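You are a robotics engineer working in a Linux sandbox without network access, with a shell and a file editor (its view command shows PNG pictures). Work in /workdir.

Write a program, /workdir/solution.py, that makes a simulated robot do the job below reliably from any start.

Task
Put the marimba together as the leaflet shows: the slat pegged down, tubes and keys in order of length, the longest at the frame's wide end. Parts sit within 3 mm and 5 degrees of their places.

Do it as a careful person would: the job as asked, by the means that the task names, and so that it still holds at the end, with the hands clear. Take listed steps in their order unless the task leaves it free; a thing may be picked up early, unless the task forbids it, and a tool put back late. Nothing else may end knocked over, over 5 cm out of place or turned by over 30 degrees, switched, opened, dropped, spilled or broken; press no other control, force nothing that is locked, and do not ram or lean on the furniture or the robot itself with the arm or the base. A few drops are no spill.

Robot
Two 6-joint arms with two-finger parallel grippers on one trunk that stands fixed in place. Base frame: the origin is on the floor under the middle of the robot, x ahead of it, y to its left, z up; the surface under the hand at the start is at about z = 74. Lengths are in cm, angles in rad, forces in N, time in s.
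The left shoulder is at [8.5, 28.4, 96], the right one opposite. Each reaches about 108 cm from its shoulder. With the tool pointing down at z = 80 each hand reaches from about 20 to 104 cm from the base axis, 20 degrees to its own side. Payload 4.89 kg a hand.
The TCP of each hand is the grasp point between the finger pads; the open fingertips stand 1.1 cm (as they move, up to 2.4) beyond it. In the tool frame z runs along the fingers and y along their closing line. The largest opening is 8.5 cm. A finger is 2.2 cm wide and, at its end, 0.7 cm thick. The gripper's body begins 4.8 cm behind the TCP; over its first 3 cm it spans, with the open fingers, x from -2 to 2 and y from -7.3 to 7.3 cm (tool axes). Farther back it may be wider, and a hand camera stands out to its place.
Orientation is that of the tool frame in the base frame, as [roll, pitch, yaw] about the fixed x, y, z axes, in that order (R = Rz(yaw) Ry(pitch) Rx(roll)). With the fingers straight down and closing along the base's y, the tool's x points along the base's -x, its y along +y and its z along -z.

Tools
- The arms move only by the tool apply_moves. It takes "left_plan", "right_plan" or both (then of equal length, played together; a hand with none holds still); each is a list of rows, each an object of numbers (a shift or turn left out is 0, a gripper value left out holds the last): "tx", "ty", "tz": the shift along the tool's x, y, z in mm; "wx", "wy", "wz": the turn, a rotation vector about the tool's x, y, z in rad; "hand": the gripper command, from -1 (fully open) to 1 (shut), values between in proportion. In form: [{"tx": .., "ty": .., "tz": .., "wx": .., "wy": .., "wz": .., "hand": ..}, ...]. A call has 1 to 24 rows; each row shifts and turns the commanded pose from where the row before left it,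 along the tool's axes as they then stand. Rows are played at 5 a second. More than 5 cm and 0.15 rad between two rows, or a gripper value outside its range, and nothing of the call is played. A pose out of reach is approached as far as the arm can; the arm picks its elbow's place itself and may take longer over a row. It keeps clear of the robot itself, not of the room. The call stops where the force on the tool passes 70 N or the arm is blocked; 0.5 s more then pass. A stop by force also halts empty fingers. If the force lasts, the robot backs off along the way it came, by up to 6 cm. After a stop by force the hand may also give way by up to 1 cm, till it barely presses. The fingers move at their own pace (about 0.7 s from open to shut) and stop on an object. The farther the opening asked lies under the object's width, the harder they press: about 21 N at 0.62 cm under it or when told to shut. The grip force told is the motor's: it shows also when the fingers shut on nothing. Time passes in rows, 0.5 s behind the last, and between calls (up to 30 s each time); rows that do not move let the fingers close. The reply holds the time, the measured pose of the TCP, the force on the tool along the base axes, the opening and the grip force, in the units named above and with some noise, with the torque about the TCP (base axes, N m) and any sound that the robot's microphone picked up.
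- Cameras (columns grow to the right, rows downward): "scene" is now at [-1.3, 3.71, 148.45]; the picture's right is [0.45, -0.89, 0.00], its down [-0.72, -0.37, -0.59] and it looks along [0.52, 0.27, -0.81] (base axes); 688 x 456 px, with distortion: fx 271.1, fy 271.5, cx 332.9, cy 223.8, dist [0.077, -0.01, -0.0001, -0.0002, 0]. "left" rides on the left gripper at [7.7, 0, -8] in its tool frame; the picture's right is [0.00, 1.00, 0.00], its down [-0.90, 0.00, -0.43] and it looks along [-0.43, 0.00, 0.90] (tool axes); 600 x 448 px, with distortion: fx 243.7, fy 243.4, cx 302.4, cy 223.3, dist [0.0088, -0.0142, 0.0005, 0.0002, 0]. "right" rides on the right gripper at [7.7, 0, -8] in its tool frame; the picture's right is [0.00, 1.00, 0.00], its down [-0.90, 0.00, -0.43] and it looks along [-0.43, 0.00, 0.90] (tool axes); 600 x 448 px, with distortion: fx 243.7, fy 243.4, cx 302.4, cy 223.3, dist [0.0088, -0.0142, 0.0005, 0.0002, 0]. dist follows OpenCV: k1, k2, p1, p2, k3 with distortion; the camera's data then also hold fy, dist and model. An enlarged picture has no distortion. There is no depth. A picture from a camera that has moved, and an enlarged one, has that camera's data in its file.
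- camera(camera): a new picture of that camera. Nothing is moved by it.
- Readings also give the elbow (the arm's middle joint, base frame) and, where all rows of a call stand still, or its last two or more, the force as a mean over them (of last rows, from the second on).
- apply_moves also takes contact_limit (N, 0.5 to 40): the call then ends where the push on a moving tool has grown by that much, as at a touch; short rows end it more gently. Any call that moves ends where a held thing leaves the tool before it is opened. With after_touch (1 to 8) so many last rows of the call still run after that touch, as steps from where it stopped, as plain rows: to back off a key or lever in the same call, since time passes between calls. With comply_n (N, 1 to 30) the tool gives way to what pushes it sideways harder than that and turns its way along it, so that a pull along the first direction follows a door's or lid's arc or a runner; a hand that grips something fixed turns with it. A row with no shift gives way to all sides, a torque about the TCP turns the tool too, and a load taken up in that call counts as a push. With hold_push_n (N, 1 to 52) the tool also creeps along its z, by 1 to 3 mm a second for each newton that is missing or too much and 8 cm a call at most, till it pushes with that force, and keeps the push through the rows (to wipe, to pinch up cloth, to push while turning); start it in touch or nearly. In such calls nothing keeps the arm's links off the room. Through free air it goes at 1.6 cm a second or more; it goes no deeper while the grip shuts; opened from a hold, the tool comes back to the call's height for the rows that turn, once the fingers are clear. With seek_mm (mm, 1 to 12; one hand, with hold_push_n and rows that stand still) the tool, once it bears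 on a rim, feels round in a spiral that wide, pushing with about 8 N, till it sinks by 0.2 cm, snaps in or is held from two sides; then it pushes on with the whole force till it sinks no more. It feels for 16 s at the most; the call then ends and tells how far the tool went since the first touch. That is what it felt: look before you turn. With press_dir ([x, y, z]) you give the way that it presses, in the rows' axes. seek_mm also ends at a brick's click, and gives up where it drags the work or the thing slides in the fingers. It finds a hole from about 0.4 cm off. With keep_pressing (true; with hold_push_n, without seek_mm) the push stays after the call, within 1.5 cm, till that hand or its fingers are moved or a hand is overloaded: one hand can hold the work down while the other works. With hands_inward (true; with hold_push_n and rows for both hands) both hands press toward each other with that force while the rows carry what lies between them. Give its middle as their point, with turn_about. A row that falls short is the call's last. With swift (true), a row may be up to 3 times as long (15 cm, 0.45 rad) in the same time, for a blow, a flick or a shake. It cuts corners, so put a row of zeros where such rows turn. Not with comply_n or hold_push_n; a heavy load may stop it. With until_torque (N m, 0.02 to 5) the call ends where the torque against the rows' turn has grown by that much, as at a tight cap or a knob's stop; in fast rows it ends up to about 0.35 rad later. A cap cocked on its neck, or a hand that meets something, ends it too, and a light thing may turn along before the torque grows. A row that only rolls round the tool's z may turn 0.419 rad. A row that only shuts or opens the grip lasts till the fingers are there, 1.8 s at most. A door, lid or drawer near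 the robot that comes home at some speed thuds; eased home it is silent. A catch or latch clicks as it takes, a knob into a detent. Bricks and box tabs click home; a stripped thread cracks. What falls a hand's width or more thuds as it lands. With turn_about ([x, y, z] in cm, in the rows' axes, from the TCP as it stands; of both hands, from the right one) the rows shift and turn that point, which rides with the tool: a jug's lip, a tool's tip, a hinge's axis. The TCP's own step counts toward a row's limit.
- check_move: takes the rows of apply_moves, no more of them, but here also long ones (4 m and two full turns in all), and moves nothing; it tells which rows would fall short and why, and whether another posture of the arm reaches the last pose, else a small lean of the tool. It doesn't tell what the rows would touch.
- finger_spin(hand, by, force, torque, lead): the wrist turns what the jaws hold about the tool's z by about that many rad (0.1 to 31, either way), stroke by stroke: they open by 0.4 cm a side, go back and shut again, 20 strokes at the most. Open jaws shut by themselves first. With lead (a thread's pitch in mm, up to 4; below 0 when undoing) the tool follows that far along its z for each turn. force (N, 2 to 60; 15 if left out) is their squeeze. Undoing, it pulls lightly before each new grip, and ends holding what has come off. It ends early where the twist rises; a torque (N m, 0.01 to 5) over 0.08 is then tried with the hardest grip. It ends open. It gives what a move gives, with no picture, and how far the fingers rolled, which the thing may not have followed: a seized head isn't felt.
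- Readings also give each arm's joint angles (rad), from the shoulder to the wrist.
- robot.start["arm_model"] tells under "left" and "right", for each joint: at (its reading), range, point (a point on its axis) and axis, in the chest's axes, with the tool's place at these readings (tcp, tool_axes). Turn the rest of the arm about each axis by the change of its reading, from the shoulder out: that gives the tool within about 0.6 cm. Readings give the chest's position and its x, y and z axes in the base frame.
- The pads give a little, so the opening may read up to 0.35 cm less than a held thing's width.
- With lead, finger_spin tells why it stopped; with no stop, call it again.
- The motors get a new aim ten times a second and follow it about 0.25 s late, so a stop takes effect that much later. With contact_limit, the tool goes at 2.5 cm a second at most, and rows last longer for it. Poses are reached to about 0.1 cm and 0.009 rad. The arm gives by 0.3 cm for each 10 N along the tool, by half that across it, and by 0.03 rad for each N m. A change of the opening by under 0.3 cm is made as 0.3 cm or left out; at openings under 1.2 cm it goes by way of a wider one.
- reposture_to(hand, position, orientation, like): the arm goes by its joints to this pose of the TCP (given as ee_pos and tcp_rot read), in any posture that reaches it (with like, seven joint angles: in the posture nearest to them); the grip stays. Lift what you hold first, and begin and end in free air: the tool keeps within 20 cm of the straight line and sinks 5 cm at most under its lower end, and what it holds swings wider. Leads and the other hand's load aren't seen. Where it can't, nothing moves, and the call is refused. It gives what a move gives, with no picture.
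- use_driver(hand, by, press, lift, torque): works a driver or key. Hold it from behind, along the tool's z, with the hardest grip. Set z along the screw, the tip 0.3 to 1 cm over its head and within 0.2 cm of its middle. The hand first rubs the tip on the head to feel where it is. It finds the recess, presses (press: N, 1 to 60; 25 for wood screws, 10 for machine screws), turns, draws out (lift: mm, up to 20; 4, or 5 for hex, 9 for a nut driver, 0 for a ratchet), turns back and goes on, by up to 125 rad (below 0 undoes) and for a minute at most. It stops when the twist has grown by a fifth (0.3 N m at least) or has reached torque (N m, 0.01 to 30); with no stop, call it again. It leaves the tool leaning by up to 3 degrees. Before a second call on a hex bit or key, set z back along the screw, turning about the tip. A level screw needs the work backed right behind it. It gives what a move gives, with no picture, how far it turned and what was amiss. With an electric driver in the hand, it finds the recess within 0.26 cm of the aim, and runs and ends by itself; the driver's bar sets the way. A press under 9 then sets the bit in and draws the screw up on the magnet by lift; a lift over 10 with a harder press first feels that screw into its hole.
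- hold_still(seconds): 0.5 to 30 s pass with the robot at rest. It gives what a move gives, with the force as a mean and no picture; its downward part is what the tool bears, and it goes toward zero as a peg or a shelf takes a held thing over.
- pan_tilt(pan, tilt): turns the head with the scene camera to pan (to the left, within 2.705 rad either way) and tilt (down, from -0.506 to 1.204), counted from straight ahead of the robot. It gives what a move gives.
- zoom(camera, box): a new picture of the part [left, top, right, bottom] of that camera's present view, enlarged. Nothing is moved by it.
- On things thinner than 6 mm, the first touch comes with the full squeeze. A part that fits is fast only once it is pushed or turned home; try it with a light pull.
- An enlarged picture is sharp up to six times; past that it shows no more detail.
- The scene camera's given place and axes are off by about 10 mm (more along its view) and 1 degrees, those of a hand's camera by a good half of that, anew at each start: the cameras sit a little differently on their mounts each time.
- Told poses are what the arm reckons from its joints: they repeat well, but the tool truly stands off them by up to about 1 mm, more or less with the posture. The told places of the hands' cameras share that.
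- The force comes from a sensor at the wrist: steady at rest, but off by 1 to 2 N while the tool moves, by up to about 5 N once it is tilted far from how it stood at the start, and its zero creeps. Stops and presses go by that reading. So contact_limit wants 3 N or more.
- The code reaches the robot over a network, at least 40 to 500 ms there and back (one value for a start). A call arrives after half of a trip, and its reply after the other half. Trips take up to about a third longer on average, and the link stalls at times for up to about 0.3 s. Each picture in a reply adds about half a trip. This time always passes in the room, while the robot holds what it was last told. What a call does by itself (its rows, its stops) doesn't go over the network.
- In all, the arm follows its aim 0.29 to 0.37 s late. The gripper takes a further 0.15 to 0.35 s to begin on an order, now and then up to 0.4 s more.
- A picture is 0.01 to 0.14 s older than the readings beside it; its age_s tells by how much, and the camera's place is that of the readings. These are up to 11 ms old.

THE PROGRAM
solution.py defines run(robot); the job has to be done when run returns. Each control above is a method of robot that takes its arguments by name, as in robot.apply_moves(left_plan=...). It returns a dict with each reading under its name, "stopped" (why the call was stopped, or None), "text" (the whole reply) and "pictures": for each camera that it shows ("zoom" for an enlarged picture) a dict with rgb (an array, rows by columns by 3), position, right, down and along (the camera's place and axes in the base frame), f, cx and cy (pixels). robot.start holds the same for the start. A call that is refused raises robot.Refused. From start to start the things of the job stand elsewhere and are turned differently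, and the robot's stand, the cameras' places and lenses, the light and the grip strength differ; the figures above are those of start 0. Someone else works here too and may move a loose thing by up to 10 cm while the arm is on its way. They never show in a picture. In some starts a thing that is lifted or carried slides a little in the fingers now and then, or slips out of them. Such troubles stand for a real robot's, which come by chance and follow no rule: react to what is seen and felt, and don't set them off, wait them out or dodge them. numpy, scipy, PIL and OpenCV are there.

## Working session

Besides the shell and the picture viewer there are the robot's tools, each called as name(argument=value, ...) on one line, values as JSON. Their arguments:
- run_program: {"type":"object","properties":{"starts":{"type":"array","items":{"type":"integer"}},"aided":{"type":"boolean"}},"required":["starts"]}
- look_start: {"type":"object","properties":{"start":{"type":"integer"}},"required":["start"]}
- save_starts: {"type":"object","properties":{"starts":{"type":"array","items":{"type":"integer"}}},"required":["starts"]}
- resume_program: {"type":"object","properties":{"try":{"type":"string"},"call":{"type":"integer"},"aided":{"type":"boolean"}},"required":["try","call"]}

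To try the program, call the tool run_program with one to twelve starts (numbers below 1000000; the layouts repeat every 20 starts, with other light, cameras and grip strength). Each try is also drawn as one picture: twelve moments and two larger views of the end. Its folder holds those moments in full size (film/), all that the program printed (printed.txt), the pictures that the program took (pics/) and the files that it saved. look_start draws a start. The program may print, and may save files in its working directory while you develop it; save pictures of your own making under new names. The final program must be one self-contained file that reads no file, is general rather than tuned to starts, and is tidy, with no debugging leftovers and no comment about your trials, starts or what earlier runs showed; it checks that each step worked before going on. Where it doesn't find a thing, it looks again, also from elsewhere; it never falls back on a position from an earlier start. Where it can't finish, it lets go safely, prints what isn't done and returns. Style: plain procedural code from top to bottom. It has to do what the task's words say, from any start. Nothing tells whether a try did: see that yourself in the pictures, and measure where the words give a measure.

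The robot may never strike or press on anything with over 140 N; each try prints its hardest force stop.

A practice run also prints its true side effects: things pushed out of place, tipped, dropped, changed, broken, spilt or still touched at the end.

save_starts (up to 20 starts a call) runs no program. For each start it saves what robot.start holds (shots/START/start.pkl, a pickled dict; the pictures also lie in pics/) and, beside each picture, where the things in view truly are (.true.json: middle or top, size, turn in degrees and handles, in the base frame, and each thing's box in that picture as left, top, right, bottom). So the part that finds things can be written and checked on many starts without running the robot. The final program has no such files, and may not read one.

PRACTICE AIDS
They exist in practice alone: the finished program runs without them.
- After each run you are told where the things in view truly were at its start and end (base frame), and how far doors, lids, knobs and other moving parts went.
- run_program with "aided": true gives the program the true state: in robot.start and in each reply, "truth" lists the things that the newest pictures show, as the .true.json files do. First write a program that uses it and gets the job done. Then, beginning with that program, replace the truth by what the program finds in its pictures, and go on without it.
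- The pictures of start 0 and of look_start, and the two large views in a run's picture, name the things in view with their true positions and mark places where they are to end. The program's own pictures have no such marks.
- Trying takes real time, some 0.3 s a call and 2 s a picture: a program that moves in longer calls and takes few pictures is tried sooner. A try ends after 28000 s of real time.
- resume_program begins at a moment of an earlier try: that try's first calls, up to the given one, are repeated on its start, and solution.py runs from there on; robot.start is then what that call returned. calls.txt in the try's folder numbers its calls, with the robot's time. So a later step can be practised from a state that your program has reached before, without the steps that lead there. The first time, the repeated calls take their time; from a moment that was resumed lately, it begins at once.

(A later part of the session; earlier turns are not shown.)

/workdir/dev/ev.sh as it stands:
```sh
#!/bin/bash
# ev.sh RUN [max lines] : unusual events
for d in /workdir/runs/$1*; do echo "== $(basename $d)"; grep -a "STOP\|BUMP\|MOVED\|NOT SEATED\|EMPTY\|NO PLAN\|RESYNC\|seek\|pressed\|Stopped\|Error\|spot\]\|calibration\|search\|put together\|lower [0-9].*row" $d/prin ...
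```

run_program(starts=[11,3,37,7,8,9,10,12], aided=true)

```text
start 11: the program ran to its end; ended at 1190 s after 576 calls; force stops 0; side effects: none; picture: runs/016_start11/film.png
truly, at the start (base frame, cm): marimba frame middle [56.4, 13.9, 81.7], turned -85.0 degrees; tube slat middle [38.2, 13.9, 74.4], turned -92.0 degrees; slat peg middle [48.1, -25.8, 76.3], turned -78.0 degrees; slat peg middle [37.6, -32.1, 74.8], turned -76.0 degrees; longest bamboo tube middle [43.7, -15.2, 79.8], turned 9.0 degrees; longest marimba key middle [60.6, 52.1, 74.5], turned 176.0 degrees; second longest bamboo tube middle [40.7, 66.6, 79.3], turned 172.0 degrees; second longest marimba key middle [49.0, 51.6, 74.5], turned 1.0 degrees; third longest bamboo tube middle [49.6, -12.9, 78.9], turned 173.0 degrees; third longest marimba key middle [72.4, 46.5, 74.5], turned 47.0 degrees; middle bamboo tube middle [39.8, 38.4, 78.4], turned -23.0 degrees; middle marimba key middle [61.6, -18.2, 74.5], turned 2.0 degrees; third shortest bamboo tube middle [42.1, -22.3, 78.0], turned -156.0 degrees; third shortest marimba key middle [54.1, 49.2, 74.5], turned 0.0 degrees; second shortest bamboo tube middle [40.4, 46.2, 77.5], turned -31.0 degrees; second shortest marimba key middle [77.2, -9.2, 74.5], turned 84.0 degrees
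truly, at the end (base frame, cm): marimba frame middle [56.4, 14.0, 81.7], turned -85.0 degrees; tube slat middle [56.4, 14.0, 84.9], turned -85.0 degrees; slat peg middle [54.9, 32.3, 84.9], turned -57.0 degrees; slat peg middle [57.9, -4.3, 84.9], turned -3.0 degrees; longest bamboo tube middle [55.3, 28.4, 81.4], turned -31.0 degrees; longest marimba key middle [55.3, 28.4, 88.2], turned 94.0 degrees; second longest bamboo tube middle [55.7, 23.5, 81.8], turned 23.0 degrees; second longest marimba key middle [55.6, 23.5, 88.2], turned -85.0 degrees; third longest bamboo tube middle [56.1, 18.9, 82.3], turned -137.0 degrees; third longest marimba key middle [56.1, 18.7, 88.2], turned 95.0 degrees; middle marimba key middle [56.4, 14.0, 88.2], turned 95.0 degrees; third shortest bamboo tube middle [56.8, 9.3, 83.2], turned -107.0 degrees; third shortest marimba key middle [56.8, 9.1, 88.2], turned -85.0 degrees; second shortest bamboo tube middle [57.3, 4.5, 83.6], turned -117.0 degrees; second shortest marimba key middle [57.1, 4.3, 88.2], turned 95.0 degrees; shortest bamboo tube middle [57.5, -0.3, 84.1], turned -172.0 degrees

start 3: the program ran to its end; ended at 1371 s after 588 calls; force stops 0; side effects: none; picture: runs/016_start3/film.png
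truly, at the start (base frame, cm): marimba frame middle [50.2, 11.4, 81.7], turned -93.0 degrees; tube slat middle [35.4, 16.4, 74.4], turned -87.0 degrees; slat peg middle [30.4, -21.9, 76.1], turned 92.0 degrees; slat peg middle [34.7, -31.3, 76.1], turned 154.0 degrees; longest bamboo tube middle [32.6, -9.3, 79.8], turned -73.0 degrees; longest marimba key middle [58.6, 45.7, 74.5], turned -14.0 degrees; second longest bamboo tube middle [37.8, 57.2, 79.3], turned 70.0 degrees; second longest marimba key middle [43.5, 44.0, 74.5], turned 0.0 degrees; third longest bamboo tube middle [42.9, -15.5, 78.9], turned -148.0 degrees; third longest marimba key middle [72.1, 44.0, 74.5], turned 14.0 degrees; middle bamboo tube middle [34.3, 43.1, 78.4], turned 163.0 degrees; middle marimba key middle [56.0, -20.3, 74.5], turned 8.0 degrees; third shortest bamboo tube middle [27.4, -27.8, 78.0], turned 52.0 degrees; third shortest marimba key middle [49.8, 45.0, 74.5], turned 5.0 degrees; second shortest bamboo tube middle [37.9, 50.0, 77.5], turned 39.0 degrees; second shortest marimba key middle [64.0, -25.0, 74.5], turned 173.0 degrees
truly, at the end (base frame, cm): marimba frame middle [50.2, 11.4, 81.7], turned -93.0 degrees; tube slat middle [50.2, 11.5, 84.9], turned -93.0 degrees; slat peg middle [49.3, -6.9, 84.9], turned 46.0 degrees; slat peg middle [51.0, 29.9, 84.9], turned -31.0 degrees; longest bamboo tube middle [50.9, 25.9, 81.4], turned -121.0 degrees; longest marimba key middle [50.9, 25.8, 88.2], turned -93.0 degrees; second longest bamboo tube middle [50.6, 21.1, 81.8], turned -68.0 degrees; second longest marimba key middle [50.6, 21.0, 88.2], turned -92.0 degrees; third longest bamboo tube middle [50.3, 16.3, 82.3], turned -122.0 degrees; third longest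 marimba key middle [50.4, 16.2, 88.2], turned 87.0 degrees; middle bamboo tube middle [50.2, 11.4, 82.7], turned 71.0 degrees; middle marimba key middle [50.2, 11.4, 88.2], turned 87.0 degrees; third shortest bamboo tube middle [50.0, 6.7, 83.2], turned 140.0 degrees; third shortest marimba key middle [50.0, 6.6, 88.2], turned -93.0 degrees; second shortest bamboo tube middle [49.8, 1.9, 83.6], turned -68.0 degrees; second shortest marimba key middle [49.8, 1.8, 88.2], turned 87.0 degrees

start 37: the program ran to its end; ended at 1334 s after 546 calls; force stops 0; side effects: none; picture: runs/016_start37/film.png
truly, at the start (base frame, cm): marimba frame middle [60.4, 15.2, 81.7], turned -86.0 degrees; tube slat middle [44.3, 15.8, 74.4], turned -95.0 degrees; slat peg middle [45.0, -9.4, 76.1], turned 6.0 degrees; slat peg middle [39.6, -29.2, 74.8], turned 89.0 degrees; longest bamboo tube middle [38.1, -10.1, 79.8], turned 91.0 degrees; longest marimba key middle [60.8, 51.2, 74.5], turned 5.0 degrees; second longest bamboo tube middle [38.7, 62.5, 79.3], turned -30.0 degrees; second longest marimba key middle [47.0, 50.8, 74.5], turned 4.0 degrees; third longest bamboo tube middle [49.7, -9.9, 78.9], turned 10.0 degrees; third longest marimba key middle [86.3, 36.6, 74.5], turned 84.0 degrees; middle bamboo tube middle [39.1, 41.2, 78.4], turned -98.0 degrees; middle marimba key middle [62.1, -22.6, 74.5], turned 0.0 degrees; third shortest bamboo tube middle [39.4, -25.2, 78.0], turned -120.0 degrees; third shortest marimba key middle [53.4, 48.6, 74.5], turned -8.0 degrees; second shortest bamboo tube middle [40.7, 52.5, 77.5], turned -81.0 degrees; second shortest marimba key middle [74.2, -16.1, 74.5], turned 6.0 degrees
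truly, at the end (base frame, cm): marimba frame middle [60.4, 15.2, 81.7], turned -86.0 degrees; tube slat middle [60.5, 15.3, 84.9], turned 94.0 degrees; slat peg middle [59.3, 33.6, 84.9], turned -168.0 degrees; slat peg middle [61.7, -3.1, 84.9], turned 128.0 degrees; longest bamboo tube middle [59.5, 29.7, 81.4], turned 50.0 degrees; longest marimba key middle [59.5, 29.6, 88.2], turned -87.0 degrees; second longest bamboo tube middle [59.9, 24.9, 81.8], turned -177.0 degrees; second longest marimba key middle [59.8, 24.9, 88.2], turned -87.0 degrees; third longest bamboo tube middle [60.3, 20.1, 82.3], turned -1.0 degrees; third longest marimba key middle [60.1, 20.1, 88.2], turned 93.0 degrees; middle bamboo tube middle [60.6, 15.3, 82.7], turned 175.0 degrees; middle marimba key middle [60.4, 15.2, 88.2], turned -87.0 degrees; third shortest bamboo tube middle [60.9, 10.4, 83.2], turned -57.0 degrees; third shortest marimba key middle [60.8, 10.4, 88.2], turned -86.0 degrees; second shortest bamboo tube middle [61.2, 5.7, 83.6], turned 178.0 degrees; second shortest marimba key middle [61.1, 5.7, 88.2], turned -86.0 degrees

start 7: the program ran to its end; ended at 1167 s after 559 calls; force stops 0; side effects: none; picture: runs/016_start7/film.png
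truly, at the start (base frame, cm): marimba frame middle [61.8, 20.1, 81.7], turned -74.0 degrees; tube slat middle [41.5, 22.5, 74.4], turned -93.0 degrees; slat peg middle [45.3, -15.9, 76.1], turned -95.0 degrees; slat peg middle [58.1, -32.8, 76.1], turned -13.0 degrees; longest bamboo tube middle [42.3, -6.8, 79.8], turned 49.0 degrees; longest marimba key middle [61.0, 54.5, 74.5], turned 0.0 degrees; second longest bamboo tube middle [38.3, 68.0, 79.3], turned 31.0 degrees; second longest marimba key middle [48.6, 59.8, 74.5], turned 179.0 degrees; third longest bamboo tube middle [49.0, -5.8, 78.9], turned -158.0 degrees; third longest marimba key middle [79.5, 54.5, 74.5], turned 94.0 degrees; middle bamboo tube middle [36.4, 48.7, 78.4], turned -99.0 degrees; middle marimba key middle [62.0, -12.3, 74.5], turned -4.0 degrees; third shortest bamboo tube middle [41.1, -20.7, 78.0], turned 177.0 degrees; third shortest marimba key middle [54.9, 57.2, 74.5], turned 177.0 degrees; second shortest bamboo tube middle [41.9, 60.8, 77.5], turned -42.0 degrees; second shortest marimba key middle [70.5, -14.7, 74.5], turned 11.0 degrees
truly, at the end (base frame, cm): marimba frame middle [61.8, 20.2, 81.7], turned -74.0 degrees; tube slat middle [61.8, 20.3, 84.9], turned -74.0 degrees; slat peg middle [56.9, 37.9, 84.9], turned 41.0 degrees; slat peg middle [66.8, 2.5, 84.9], turned 3.0 degrees; longest bamboo tube middle [58.0, 34.1, 81.4], turned 20.0 degrees; longest marimba key middle [57.9, 34.1, 88.2], turned -74.0 degrees; second longest bamboo tube middle [59.2, 29.6, 81.8], turned -104.0 degrees; second longest marimba key middle [59.2, 29.5, 88.2], turned 105.0 degrees; third longest bamboo tube middle [60.5, 24.9, 82.3], turned -173.0 degrees; third longest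 marimba key middle [60.6, 24.8, 88.2], turned 106.0 degrees; middle bamboo tube middle [61.8, 20.3, 82.7], turned 171.0 degrees; middle marimba key middle [61.9, 20.3, 88.2], turned 106.0 degrees; third shortest bamboo tube middle [63.1, 15.6, 83.2], turned 177.0 degrees; third shortest marimba key middle [63.2, 15.6, 88.2], turned 105.0 degrees; second shortest bamboo tube middle [64.5, 11.1, 83.6], turned -11.0 degrees; second shortest marimba key middle [64.4, 11.0, 88.2], turned -74.0 degrees

start 8: the program ran to its end; ended at 1263 s after 538 calls; force stops 0; side effects: none; picture: runs/016_start8/film.png
truly, at the start (base frame, cm): marimba frame middle [55.9, 25.9, 81.7], turned -96.0 degrees; tube slat middle [37.9, 27.3, 74.4], turned -94.0 degrees; slat peg middle [49.4, -8.5, 76.3], turned -93.0 degrees; slat peg middle [44.1, -14.3, 76.1], turned 171.0 degrees; longest bamboo tube middle [39.9, -0.2, 79.8], turned -108.0 degrees; longest marimba key middle [61.0, 61.6, 74.5], turned -7.0 degrees; second longest marimba key middle [47.4, 61.3, 74.5], turned -8.0 degrees; third longest bamboo tube middle [51.0, 1.2, 78.9], turned 17.0 degrees; third longest marimba key middle [75.3, 60.6, 74.5], turned 2.0 degrees; middle bamboo tube middle [40.9, 52.3, 78.4], turned -74.0 degrees; middle marimba key middle [62.1, -9.7, 74.5], turned 8.0 degrees; third shortest bamboo tube middle [47.0, -21.3, 78.0], turned 112.0 degrees; third shortest marimba key middle [54.0, 58.7, 74.5], turned -2.0 degrees; second shortest marimba key middle [72.7, -13.6, 74.5], turned 23.0 degrees; shortest bamboo tube middle [37.3, -8.5, 77.1], turned 92.0 degrees; shortest marimba key middle [55.2, -12.8, 74.5], turned 5.0 degrees
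truly, at the end (base frame, cm): marimba frame middle [55.9, 26.0, 81.7], turned -96.0 degrees; tube slat middle [55.9, 26.0, 84.9], turned -96.0 degrees; slat peg middle [57.8, 44.3, 84.9], turned -130.0 degrees; slat peg middle [53.9, 7.7, 84.9], turned -134.0 degrees; longest bamboo tube middle [57.4, 40.3, 81.4], turned 6.0 degrees; longest marimba key middle [57.4, 40.3, 88.2], turned -96.0 degrees; second longest bamboo tube middle [56.9, 35.4, 81.8], turned -120.0 degrees; second longest marimba key middle [56.9, 35.5, 88.2], turned -96.0 degrees; third longest bamboo tube middle [56.4, 30.7, 82.3], turned -8.0 degrees; third longest marimba key middle [56.3, 30.7, 88.2], turned -96.0 degrees; middle bamboo tube middle [55.9, 26.0, 82.7], turned -65.0 degrees; middle marimba key middle [55.9, 26.0, 88.2], turned 84.0 degrees; third shortest bamboo tube middle [55.4, 21.2, 83.2], turned 156.0 degrees; third shortest marimba key middle [55.4, 21.1, 88.2], turned 84.0 degrees; second shortest bamboo tube middle [54.9, 16.4, 83.6], turned 157.0 degrees; second shortest marimba key middle [54.9, 16.4, 88.2], turned 84.0 degrees

start 9: the program ran to its end; ended at 1230 s after 544 calls; force stops 0; side effects: none; picture: runs/016_start9/film.png
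truly, at the start (base frame, cm): marimba frame middle [49.8, 23.8, 81.7], turned -99.0 degrees; tube slat middle [28.8, 22.8, 74.4], turned -82.0 degrees; slat peg middle [35.4, -4.5, 76.1], turned -132.0 degrees; slat peg middle [40.1, -16.4, 76.2], turned 72.0 degrees; longest bamboo tube middle [29.7, -5.3, 79.8], turned -89.0 degrees; longest marimba key middle [50.1, 59.1, 74.5], turned 2.0 degrees; second longest bamboo tube middle [26.1, 69.6, 79.3], turned -10.0 degrees; second longest marimba key middle [34.5, 64.8, 74.5], turned 9.0 degrees; third longest bamboo tube middle [40.6, -1.9, 78.9], turned -88.0 degrees; third longest marimba key middle [62.1, 59.9, 74.5], turned -23.0 degrees; middle marimba key middle [51.4, -12.2, 74.5], turned -2.0 degrees; third shortest bamboo tube middle [34.3, -27.2, 78.0], turned -137.0 degrees; third shortest marimba key middle [43.0, 63.0, 74.5], turned 3.0 degrees; second shortest marimba key middle [58.8, -9.5, 74.5], turned 8.0 degrees; shortest bamboo tube middle [31.2, -11.5, 77.1], turned 159.0 degrees; shortest marimba key middle [45.8, -6.8, 74.5], turned 1.0 degrees
truly, at the end (base frame, cm): marimba frame middle [49.8, 23.8, 81.7], turned -98.0 degrees; tube slat middle [49.8, 23.7, 84.9], turned 82.0 degrees; slat peg middle [47.1, 5.5, 84.9], turned 27.0 degrees; slat peg middle [52.5, 41.9, 84.9], turned 127.0 degrees; longest bamboo tube middle [51.9, 38.0, 81.4], turned 38.0 degrees; longest marimba key middle [51.9, 37.9, 88.2], turned -98.0 degrees; second longest bamboo tube middle [51.2, 33.1, 81.8], turned -4.0 degrees; second longest marimba key middle [51.2, 33.2, 88.2], turned -98.0 degrees; third longest bamboo tube middle [50.5, 28.4, 82.3], turned -81.0 degrees; third longest marimba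 key middle [50.6, 28.5, 88.2], turned -99.0 degrees; middle bamboo tube middle [49.8, 23.6, 82.7], turned 143.0 degrees; middle marimba key middle [49.8, 23.7, 88.2], turned 82.0 degrees; third shortest bamboo tube middle [49.0, 19.0, 83.2], turned -92.0 degrees; third shortest marimba key middle [49.1, 18.9, 88.2], turned -98.0 degrees; second shortest bamboo tube middle [48.3, 14.2, 83.6], turned 76.0 degrees; second shortest marimba key middle [48.4, 14.2, 88.2], turned 82.0 degrees

start 10: the program ran to its end; ended at 1310 s after 581 calls; force stops 0; side effects: none; picture: runs/016_start10/film.png
truly, at the start (base frame, cm): marimba frame middle [57.4, 20.4, 81.7], turned -83.0 degrees; tube slat middle [38.2, 24.0, 74.4], turned -84.0 degrees; slat peg middle [48.6, -6.7, 76.1], turned -79.0 degrees; slat peg middle [49.6, -12.3, 76.1], turned -161.0 degrees; longest bamboo tube middle [38.2, 0.2, 79.8], turned 31.0 degrees; longest marimba key middle [63.6, 57.8, 74.5], turned -2.0 degrees; second longest bamboo tube middle [43.6, 63.1, 79.3], turned 178.0 degrees; second longest marimba key middle [49.2, 53.6, 74.5], turned 0.0 degrees; third longest bamboo tube middle [43.2, -8.8, 78.9], turned 30.0 degrees; third longest marimba key middle [76.5, 53.6, 74.5], turned 2.0 degrees; middle bamboo tube middle [36.3, 48.0, 78.4], turned -15.0 degrees; middle marimba key middle [60.5, -13.0, 74.5], turned 2.0 degrees; third shortest bamboo tube middle [41.8, -33.0, 78.0], turned -12.0 degrees; third shortest marimba key middle [56.3, 52.5, 74.5], turned 16.0 degrees; second shortest bamboo tube middle [43.7, 49.8, 77.5], turned 27.0 degrees; second shortest marimba key middle [71.2, -15.5, 74.5], turned -20.0 degrees
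truly, at the end (base frame, cm): marimba frame middle [57.4, 20.4, 81.7], turned -83.0 degrees; tube slat middle [57.4, 20.4, 84.9], turned -83.0 degrees; slat peg middle [59.7, 2.1, 84.9], turned -87.0 degrees; slat peg middle [55.2, 38.7, 84.9], turned -108.0 degrees; longest bamboo tube middle [55.6, 34.7, 81.4], turned 170.0 degrees; longest marimba key middle [55.7, 34.7, 88.2], turned -83.0 degrees; second longest bamboo tube middle [56.3, 30.0, 81.8], turned 50.0 degrees; second longest marimba key middle [56.2, 29.9, 88.2], turned -83.0 degrees; third longest bamboo tube middle [56.8, 25.2, 82.3], turned 21.0 degrees; third longest marimba key middle [56.8, 25.1, 88.2], turned -83.0 degrees; middle bamboo tube middle [57.5, 20.5, 82.7], turned -98.0 degrees; middle marimba key middle [57.4, 20.4, 88.2], turned 97.0 degrees; third shortest bamboo tube middle [57.9, 15.6, 83.2], turned 55.0 degrees; third shortest marimba key middle [58.0, 15.7, 88.2], turned 97.0 degrees; second shortest bamboo tube middle [58.6, 11.0, 83.6], turned -55.0 degrees; second shortest marimba key middle [58.6, 10.9, 88.2], turned -83.0 degrees

start 12: the program ran to its end; ended at 1433 s after 561 calls; force stops 0; side effects: none; picture: runs/016_start12/film.png
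truly, at the start (base frame, cm): marimba frame middle [60.9, 30.2, 81.7], turned -89.0 degrees; tube slat middle [38.9, 30.7, 74.4], turned -86.0 degrees; slat peg middle [45.0, -12.1, 76.1], turned -63.0 degrees; slat peg middle [51.8, -21.9, 76.1], turned 30.0 degrees; longest bamboo tube middle [41.0, 2.6, 79.8], turned 7.0 degrees; longest marimba key middle [60.2, 71.6, 74.5], turned -176.0 degrees; second longest bamboo tube middle [47.7, 81.0, 79.3], turned 70.0 degrees; second longest marimba key middle [46.9, 61.2, 74.5], turned -5.0 degrees; third longest bamboo tube middle [48.4, 5.0, 78.9], turned 167.0 degrees; third longest marimba key middle [76.4, 71.3, 74.5], turned 173.0 degrees; middle bamboo tube middle [37.2, 53.8, 78.4], turned -93.0 degrees; middle marimba key middle [65.6, -9.9, 74.5], turned 171.0 degrees; third shortest bamboo tube middle [40.6, -18.3, 78.0], turned -56.0 degrees; third shortest marimba key middle [53.6, 66.9, 74.5], turned -6.0 degrees; second shortest bamboo tube middle [38.5, 67.7, 77.5], turned -152.0 degrees; second shortest marimba key middle [73.6, 2.9, 74.5], turned 180.0 degrees
truly, at the end (base frame, cm): marimba frame middle [60.9, 30.2, 81.7], turned -89.0 degrees; tube slat middle [60.9, 30.1, 84.9], turned 91.0 degrees; slat peg middle [61.2, 11.7, 84.9], turned -78.0 degrees; slat peg middle [60.7, 48.5, 84.9], turned 98.0 degrees; longest bamboo tube middle [60.8, 44.5, 81.4], turned 128.0 degrees; longest marimba key middle [60.7, 44.5, 88.2], turned 91.0 degrees; second longest bamboo tube middle [60.7, 39.6, 81.8], turned 100.0 degrees; second longest marimba key middle [60.7, 39.7, 88.2], turned -89.0 degrees; third longest bamboo tube middle [60.9, 34.9, 82.3], turned 133.0 degrees; third longest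 marimba key middle [60.9, 35.0, 88.2], turned 91.0 degrees; middle bamboo tube middle [60.9, 30.0, 82.7], turned -77.0 degrees; middle marimba key middle [60.9, 30.1, 88.2], turned -89.0 degrees; third shortest bamboo tube middle [61.0, 25.2, 83.2], turned 50.0 degrees; third shortest marimba key middle [61.0, 25.3, 88.2], turned -89.0 degrees; second shortest bamboo tube middle [61.0, 20.5, 83.6], turned 88.0 degrees; second shortest marimba key middle [61.0, 20.5, 88.2], turned -89.0 degrees
```

```bash
cd /workdir/dev; ./ev.sh 016 12
```

```text
== 016_start10
160/38 lower 8.60 9.20 [.10 .30 .80] row 15:
161/38 lower 8.60 9.20 [.40 .20 .60] row 4: 
347/64 RESYNC [.39 .35 -.08] [.06 .70 .02]
351/66 MOVED [[tube 6]]
354/67 search {'tube'} [37.01 -21.67 33 0] [[6]]
356/68 search {'tube'} [42.01 -30.67 33 .80] [[]]
475/89 RESYNC [.04 .58 -.21] [.04 -.20 -.58]
578/109 RESYNC [-.61 .02 -.57] [.36 .90 -1.26]
The marimba is put together.
== 016_start11
76/21 RESYNC [.69 .23 .22] [-.36 -.70 .66]
107/28 RESYNC [-.21 -.26 -.42] [-.23 -.89 .63]
124/31 lower 2.00 2.45 [-.30 -1.00 -.80] row 12
130/32 NOT SEATED peg 0 .43 .03 .61 .00 err[.08 -.07 .68]
133/32 RESYNC [.69 .08 .27] [-.15 -.90 1.06]
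135/33 search {'peg'} [56.44 13.95 33 0] [[0]]
137/34 search {'peg'} [61.44 4.95 33 .80] [[]]
141/34 RESYNC [-.62 -.17 -.35] [-.54 -.56 1.06]
168/39 RESYNC [.52 .35 .28] [-.16 -1.00 .56]
172/40 RESYNC [-.49 .14 .06] [-.16 .30 -.88]
200/45 RESYNC [.29 .48 .22] [.56 .30 -.74]
231/49 RESYNC [.12 .36 -.33] [.56 -.48 -.92]
== 016_start12
139/31 RESYNC [-.25 -.26 .36] [.37 .51 -.13]
177/38 lower 8.60 9.24 [.00 .40 1.30] row 15:
178/38 lower 8.60 9.24 [.10 .10 1.20] row 4: 
184/39 lower 8.60 9.23 [-.20 .00 1.20] row 15:
185/39 lower 8.60 9.23 [.40 .20 .50] row 4: 
221/45 lower 7.70 8.37 [-.10 .00 .70] row 15:
222/45 lower 7.70 8.37 [.10 .10 .90] row 4: 
405/79 STOP left row 4: the held thing left the tool [46.80 61.30 86.90 1.48 .01] [60.86 39.80 94.17 .02 .00] .00 [-.30 .60 .50]
405/79 EMPTY HAND False
409/80 search {'key'} [46.81 61.28 33 0] [[1]]
411/81 search {'key'} [51.81 52.28 33 .80] [[]]
558/111 RESYNC [.59 .20 .16] [-.06 -.70 .36]
== 016_start3
131/31 RESYNC [-.43 .32 -.56] [.66 -.20 -.86]
208/44 RESYNC [.20 .61 .49] [.32 .55 -.89]
225/47 RESYNC [-.58 -.12 -.49] [.86 -.50 -.86]
269/54 RESYNC [-.16 .61 .41] [.95 .60 -.43]
284/57 RESYNC [-.66 -.16 -.43] [.36 -.50 -1.36]
333/64 RESYNC [.34 .59 .10] [.53 -.24 -.91]
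353/67 RESYNC [-.64 -.18 -.11] [.16 -.20 -1.36]
396/75 MOVED [[key 1]]
399/76 search {'key'} [43.61 44.08 33 0] [[1]]
401/77 search {'key'} [48.61 35.08 33 .80] [[]]
469/89 STOP left row 6: the held thing left the tool [56.08 -20.33 79.54 -1.43 .00] [56.32 -20.11 79.58 -1.43 .00] .00 [-1.37 -.82
469/89 EMPTY HAND False
== 016_start37
122/30 lower 2.00 2.71 [-.80 .00 1.00] row 12
123/30 lower 2.00 2.62 [-1.00 -.60 .70] row 6:
126/30 lower 2.00 2.61 [-1.10 -.90 .70] row 5:
129/30 lower 2.00 2.63 [-1.30 -1.20 1.10] row 5:
231/52 lower 5.90 6.44 [.50 -.90 1.30] row 15:
232/52 lower 5.90 6.43 [.30 -.50 1.70] row 4: 
235/52 lower 5.90 6.42 [.40 -.60 1.50] row 5: 
339/68 RESYNC [.39 -.14 .28] [-.56 .20 -.04]
447/89 RESYNC [.35 .06 .58] [-.56 -.00 .46]
491/97 RESYNC [-.35 -.13 -.39] [-1.05 -.41 .73]
546/105 RESYNC [.44 -.19 .40] [-.36 -1.70 .36]
The marimba is put together.
== 016_start7
341/65 RESYNC [-.06 -.34 -.39] [-.36 .50 -.16]
343/65 RESYNC [.27 .34 .28] [.36 .60 -.20]
362/69 lower 3.20 4.07 [.20 .50 -.70] row 12
509/96 RESYNC [-.38 .01 -.35] [.16 .20 -.48]
555/106 RESYNC [-.51 -.66 1.03] [-1.26 -.49 -1.76]
The marimba is put together.
== 016_start8
96/26 lower 2.00 2.50 [-.10 -1.30 -.40] row 13:
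318/68 RESYNC [.26 .19 -.52] [1.06 -.50 .56]
462/94 RESYNC [.24 -.48 -.07] [-.76 -.40 -.56]
465/94 RESYNC [-.57 .14 .24] [.04 -1.20 .47]
476/96 RESYNC [-.03 .15 .49] [1.07 -1.17 .86]
492/99 RESYNC [.29 .41 .46] [-.56 .70 -.19]
501/101 STOP left row 8: the held thing left the tool [55.60 -15.78 94.20 -1.44 .01] [57.97 11.27 94.20 -.11 .00] .00 [.70 -.90 .0
501/101 EMPTY HAND False
507/102 search {'key'} [55.16 -12.24 33 0] [[6]]
509/103 search {'key'} [60.16 -21.24 33 .80] [[]]
The marimba is put together.
== 016_start9
195/42 RESYNC [.00 .49 -.13] [.04 -.40 -.02]
242/51 lower 5.90 6.49 [.80 -.10 1.10] row 16:
243/51 lower 5.90 6.49 [.70 .40 1.30] row 4: 
284/57 RESYNC [.40 .20 -.36] [.16 -.20 -.04]
349/70 STOP left row 4: the held thing left the tool [50.10 59.17 88.64 1.60 .00] [51.93 37.98 94.16 -.15 .00] .00 [.70 -.10 -.60]
349/70 EMPTY HAND False
353/71 search {'key'} [50.10 59.20 33 0] [[0]]
355/72 search {'key'} [55.10 50.20 33 .80] [[]]
388/79 STOP left row 6: the held thing left the tool [34.45 64.83 79.54 1.73 .00] [34.52 64.99 79.46 1.73 .01] .00 [.66 -.98 -.17]
388/79 EMPTY HAND False
393/80 search {'key'} [34.46 64.84 33 0] [[1]]
395/81 search {'key'} [39.46 55.84 33 .80] [[]]
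```

```bash
cd /workdir; ls dev; cat dev/build.sh; wc -l dev/p*.py
```

```text
base.py
build.sh
col.py
devhooks.py
ed.py
ev.sh
g1.py
g2.py
g3.py
g4.py
g5.py
geo.py
lg.sh
off.py
p1_model.py
p2_vision.py
p3_motion.py
p4_watch.py
p5_plan.py
p6_job.py
par.pkl
par3.pkl
t1.py
t2.py
t3.py
t4.py
t5.py
t6.py
t7.py
t8.py
t9.py
vw.py
x1.py
#!/bin/bash
# build.sh dev|final
cd /workdir/dev
if [ "$1" = final ]; then cat p[0-9]_*.py | grep -v '  #D$' > ../solution.py; else cat p[0-9]_*.py devhooks.py $2 > ../solution.py; fi
python3 -m py_compile ../solution.py && wc -l ../solution.py
  330 dev/p1_model.py
  445 dev/p2_vision.py
  227 dev/p3_motion.py
  180 dev/p4_watch.py
  133 dev/p5_plan.py
  420 dev/p6_job.py
 1735 total
```

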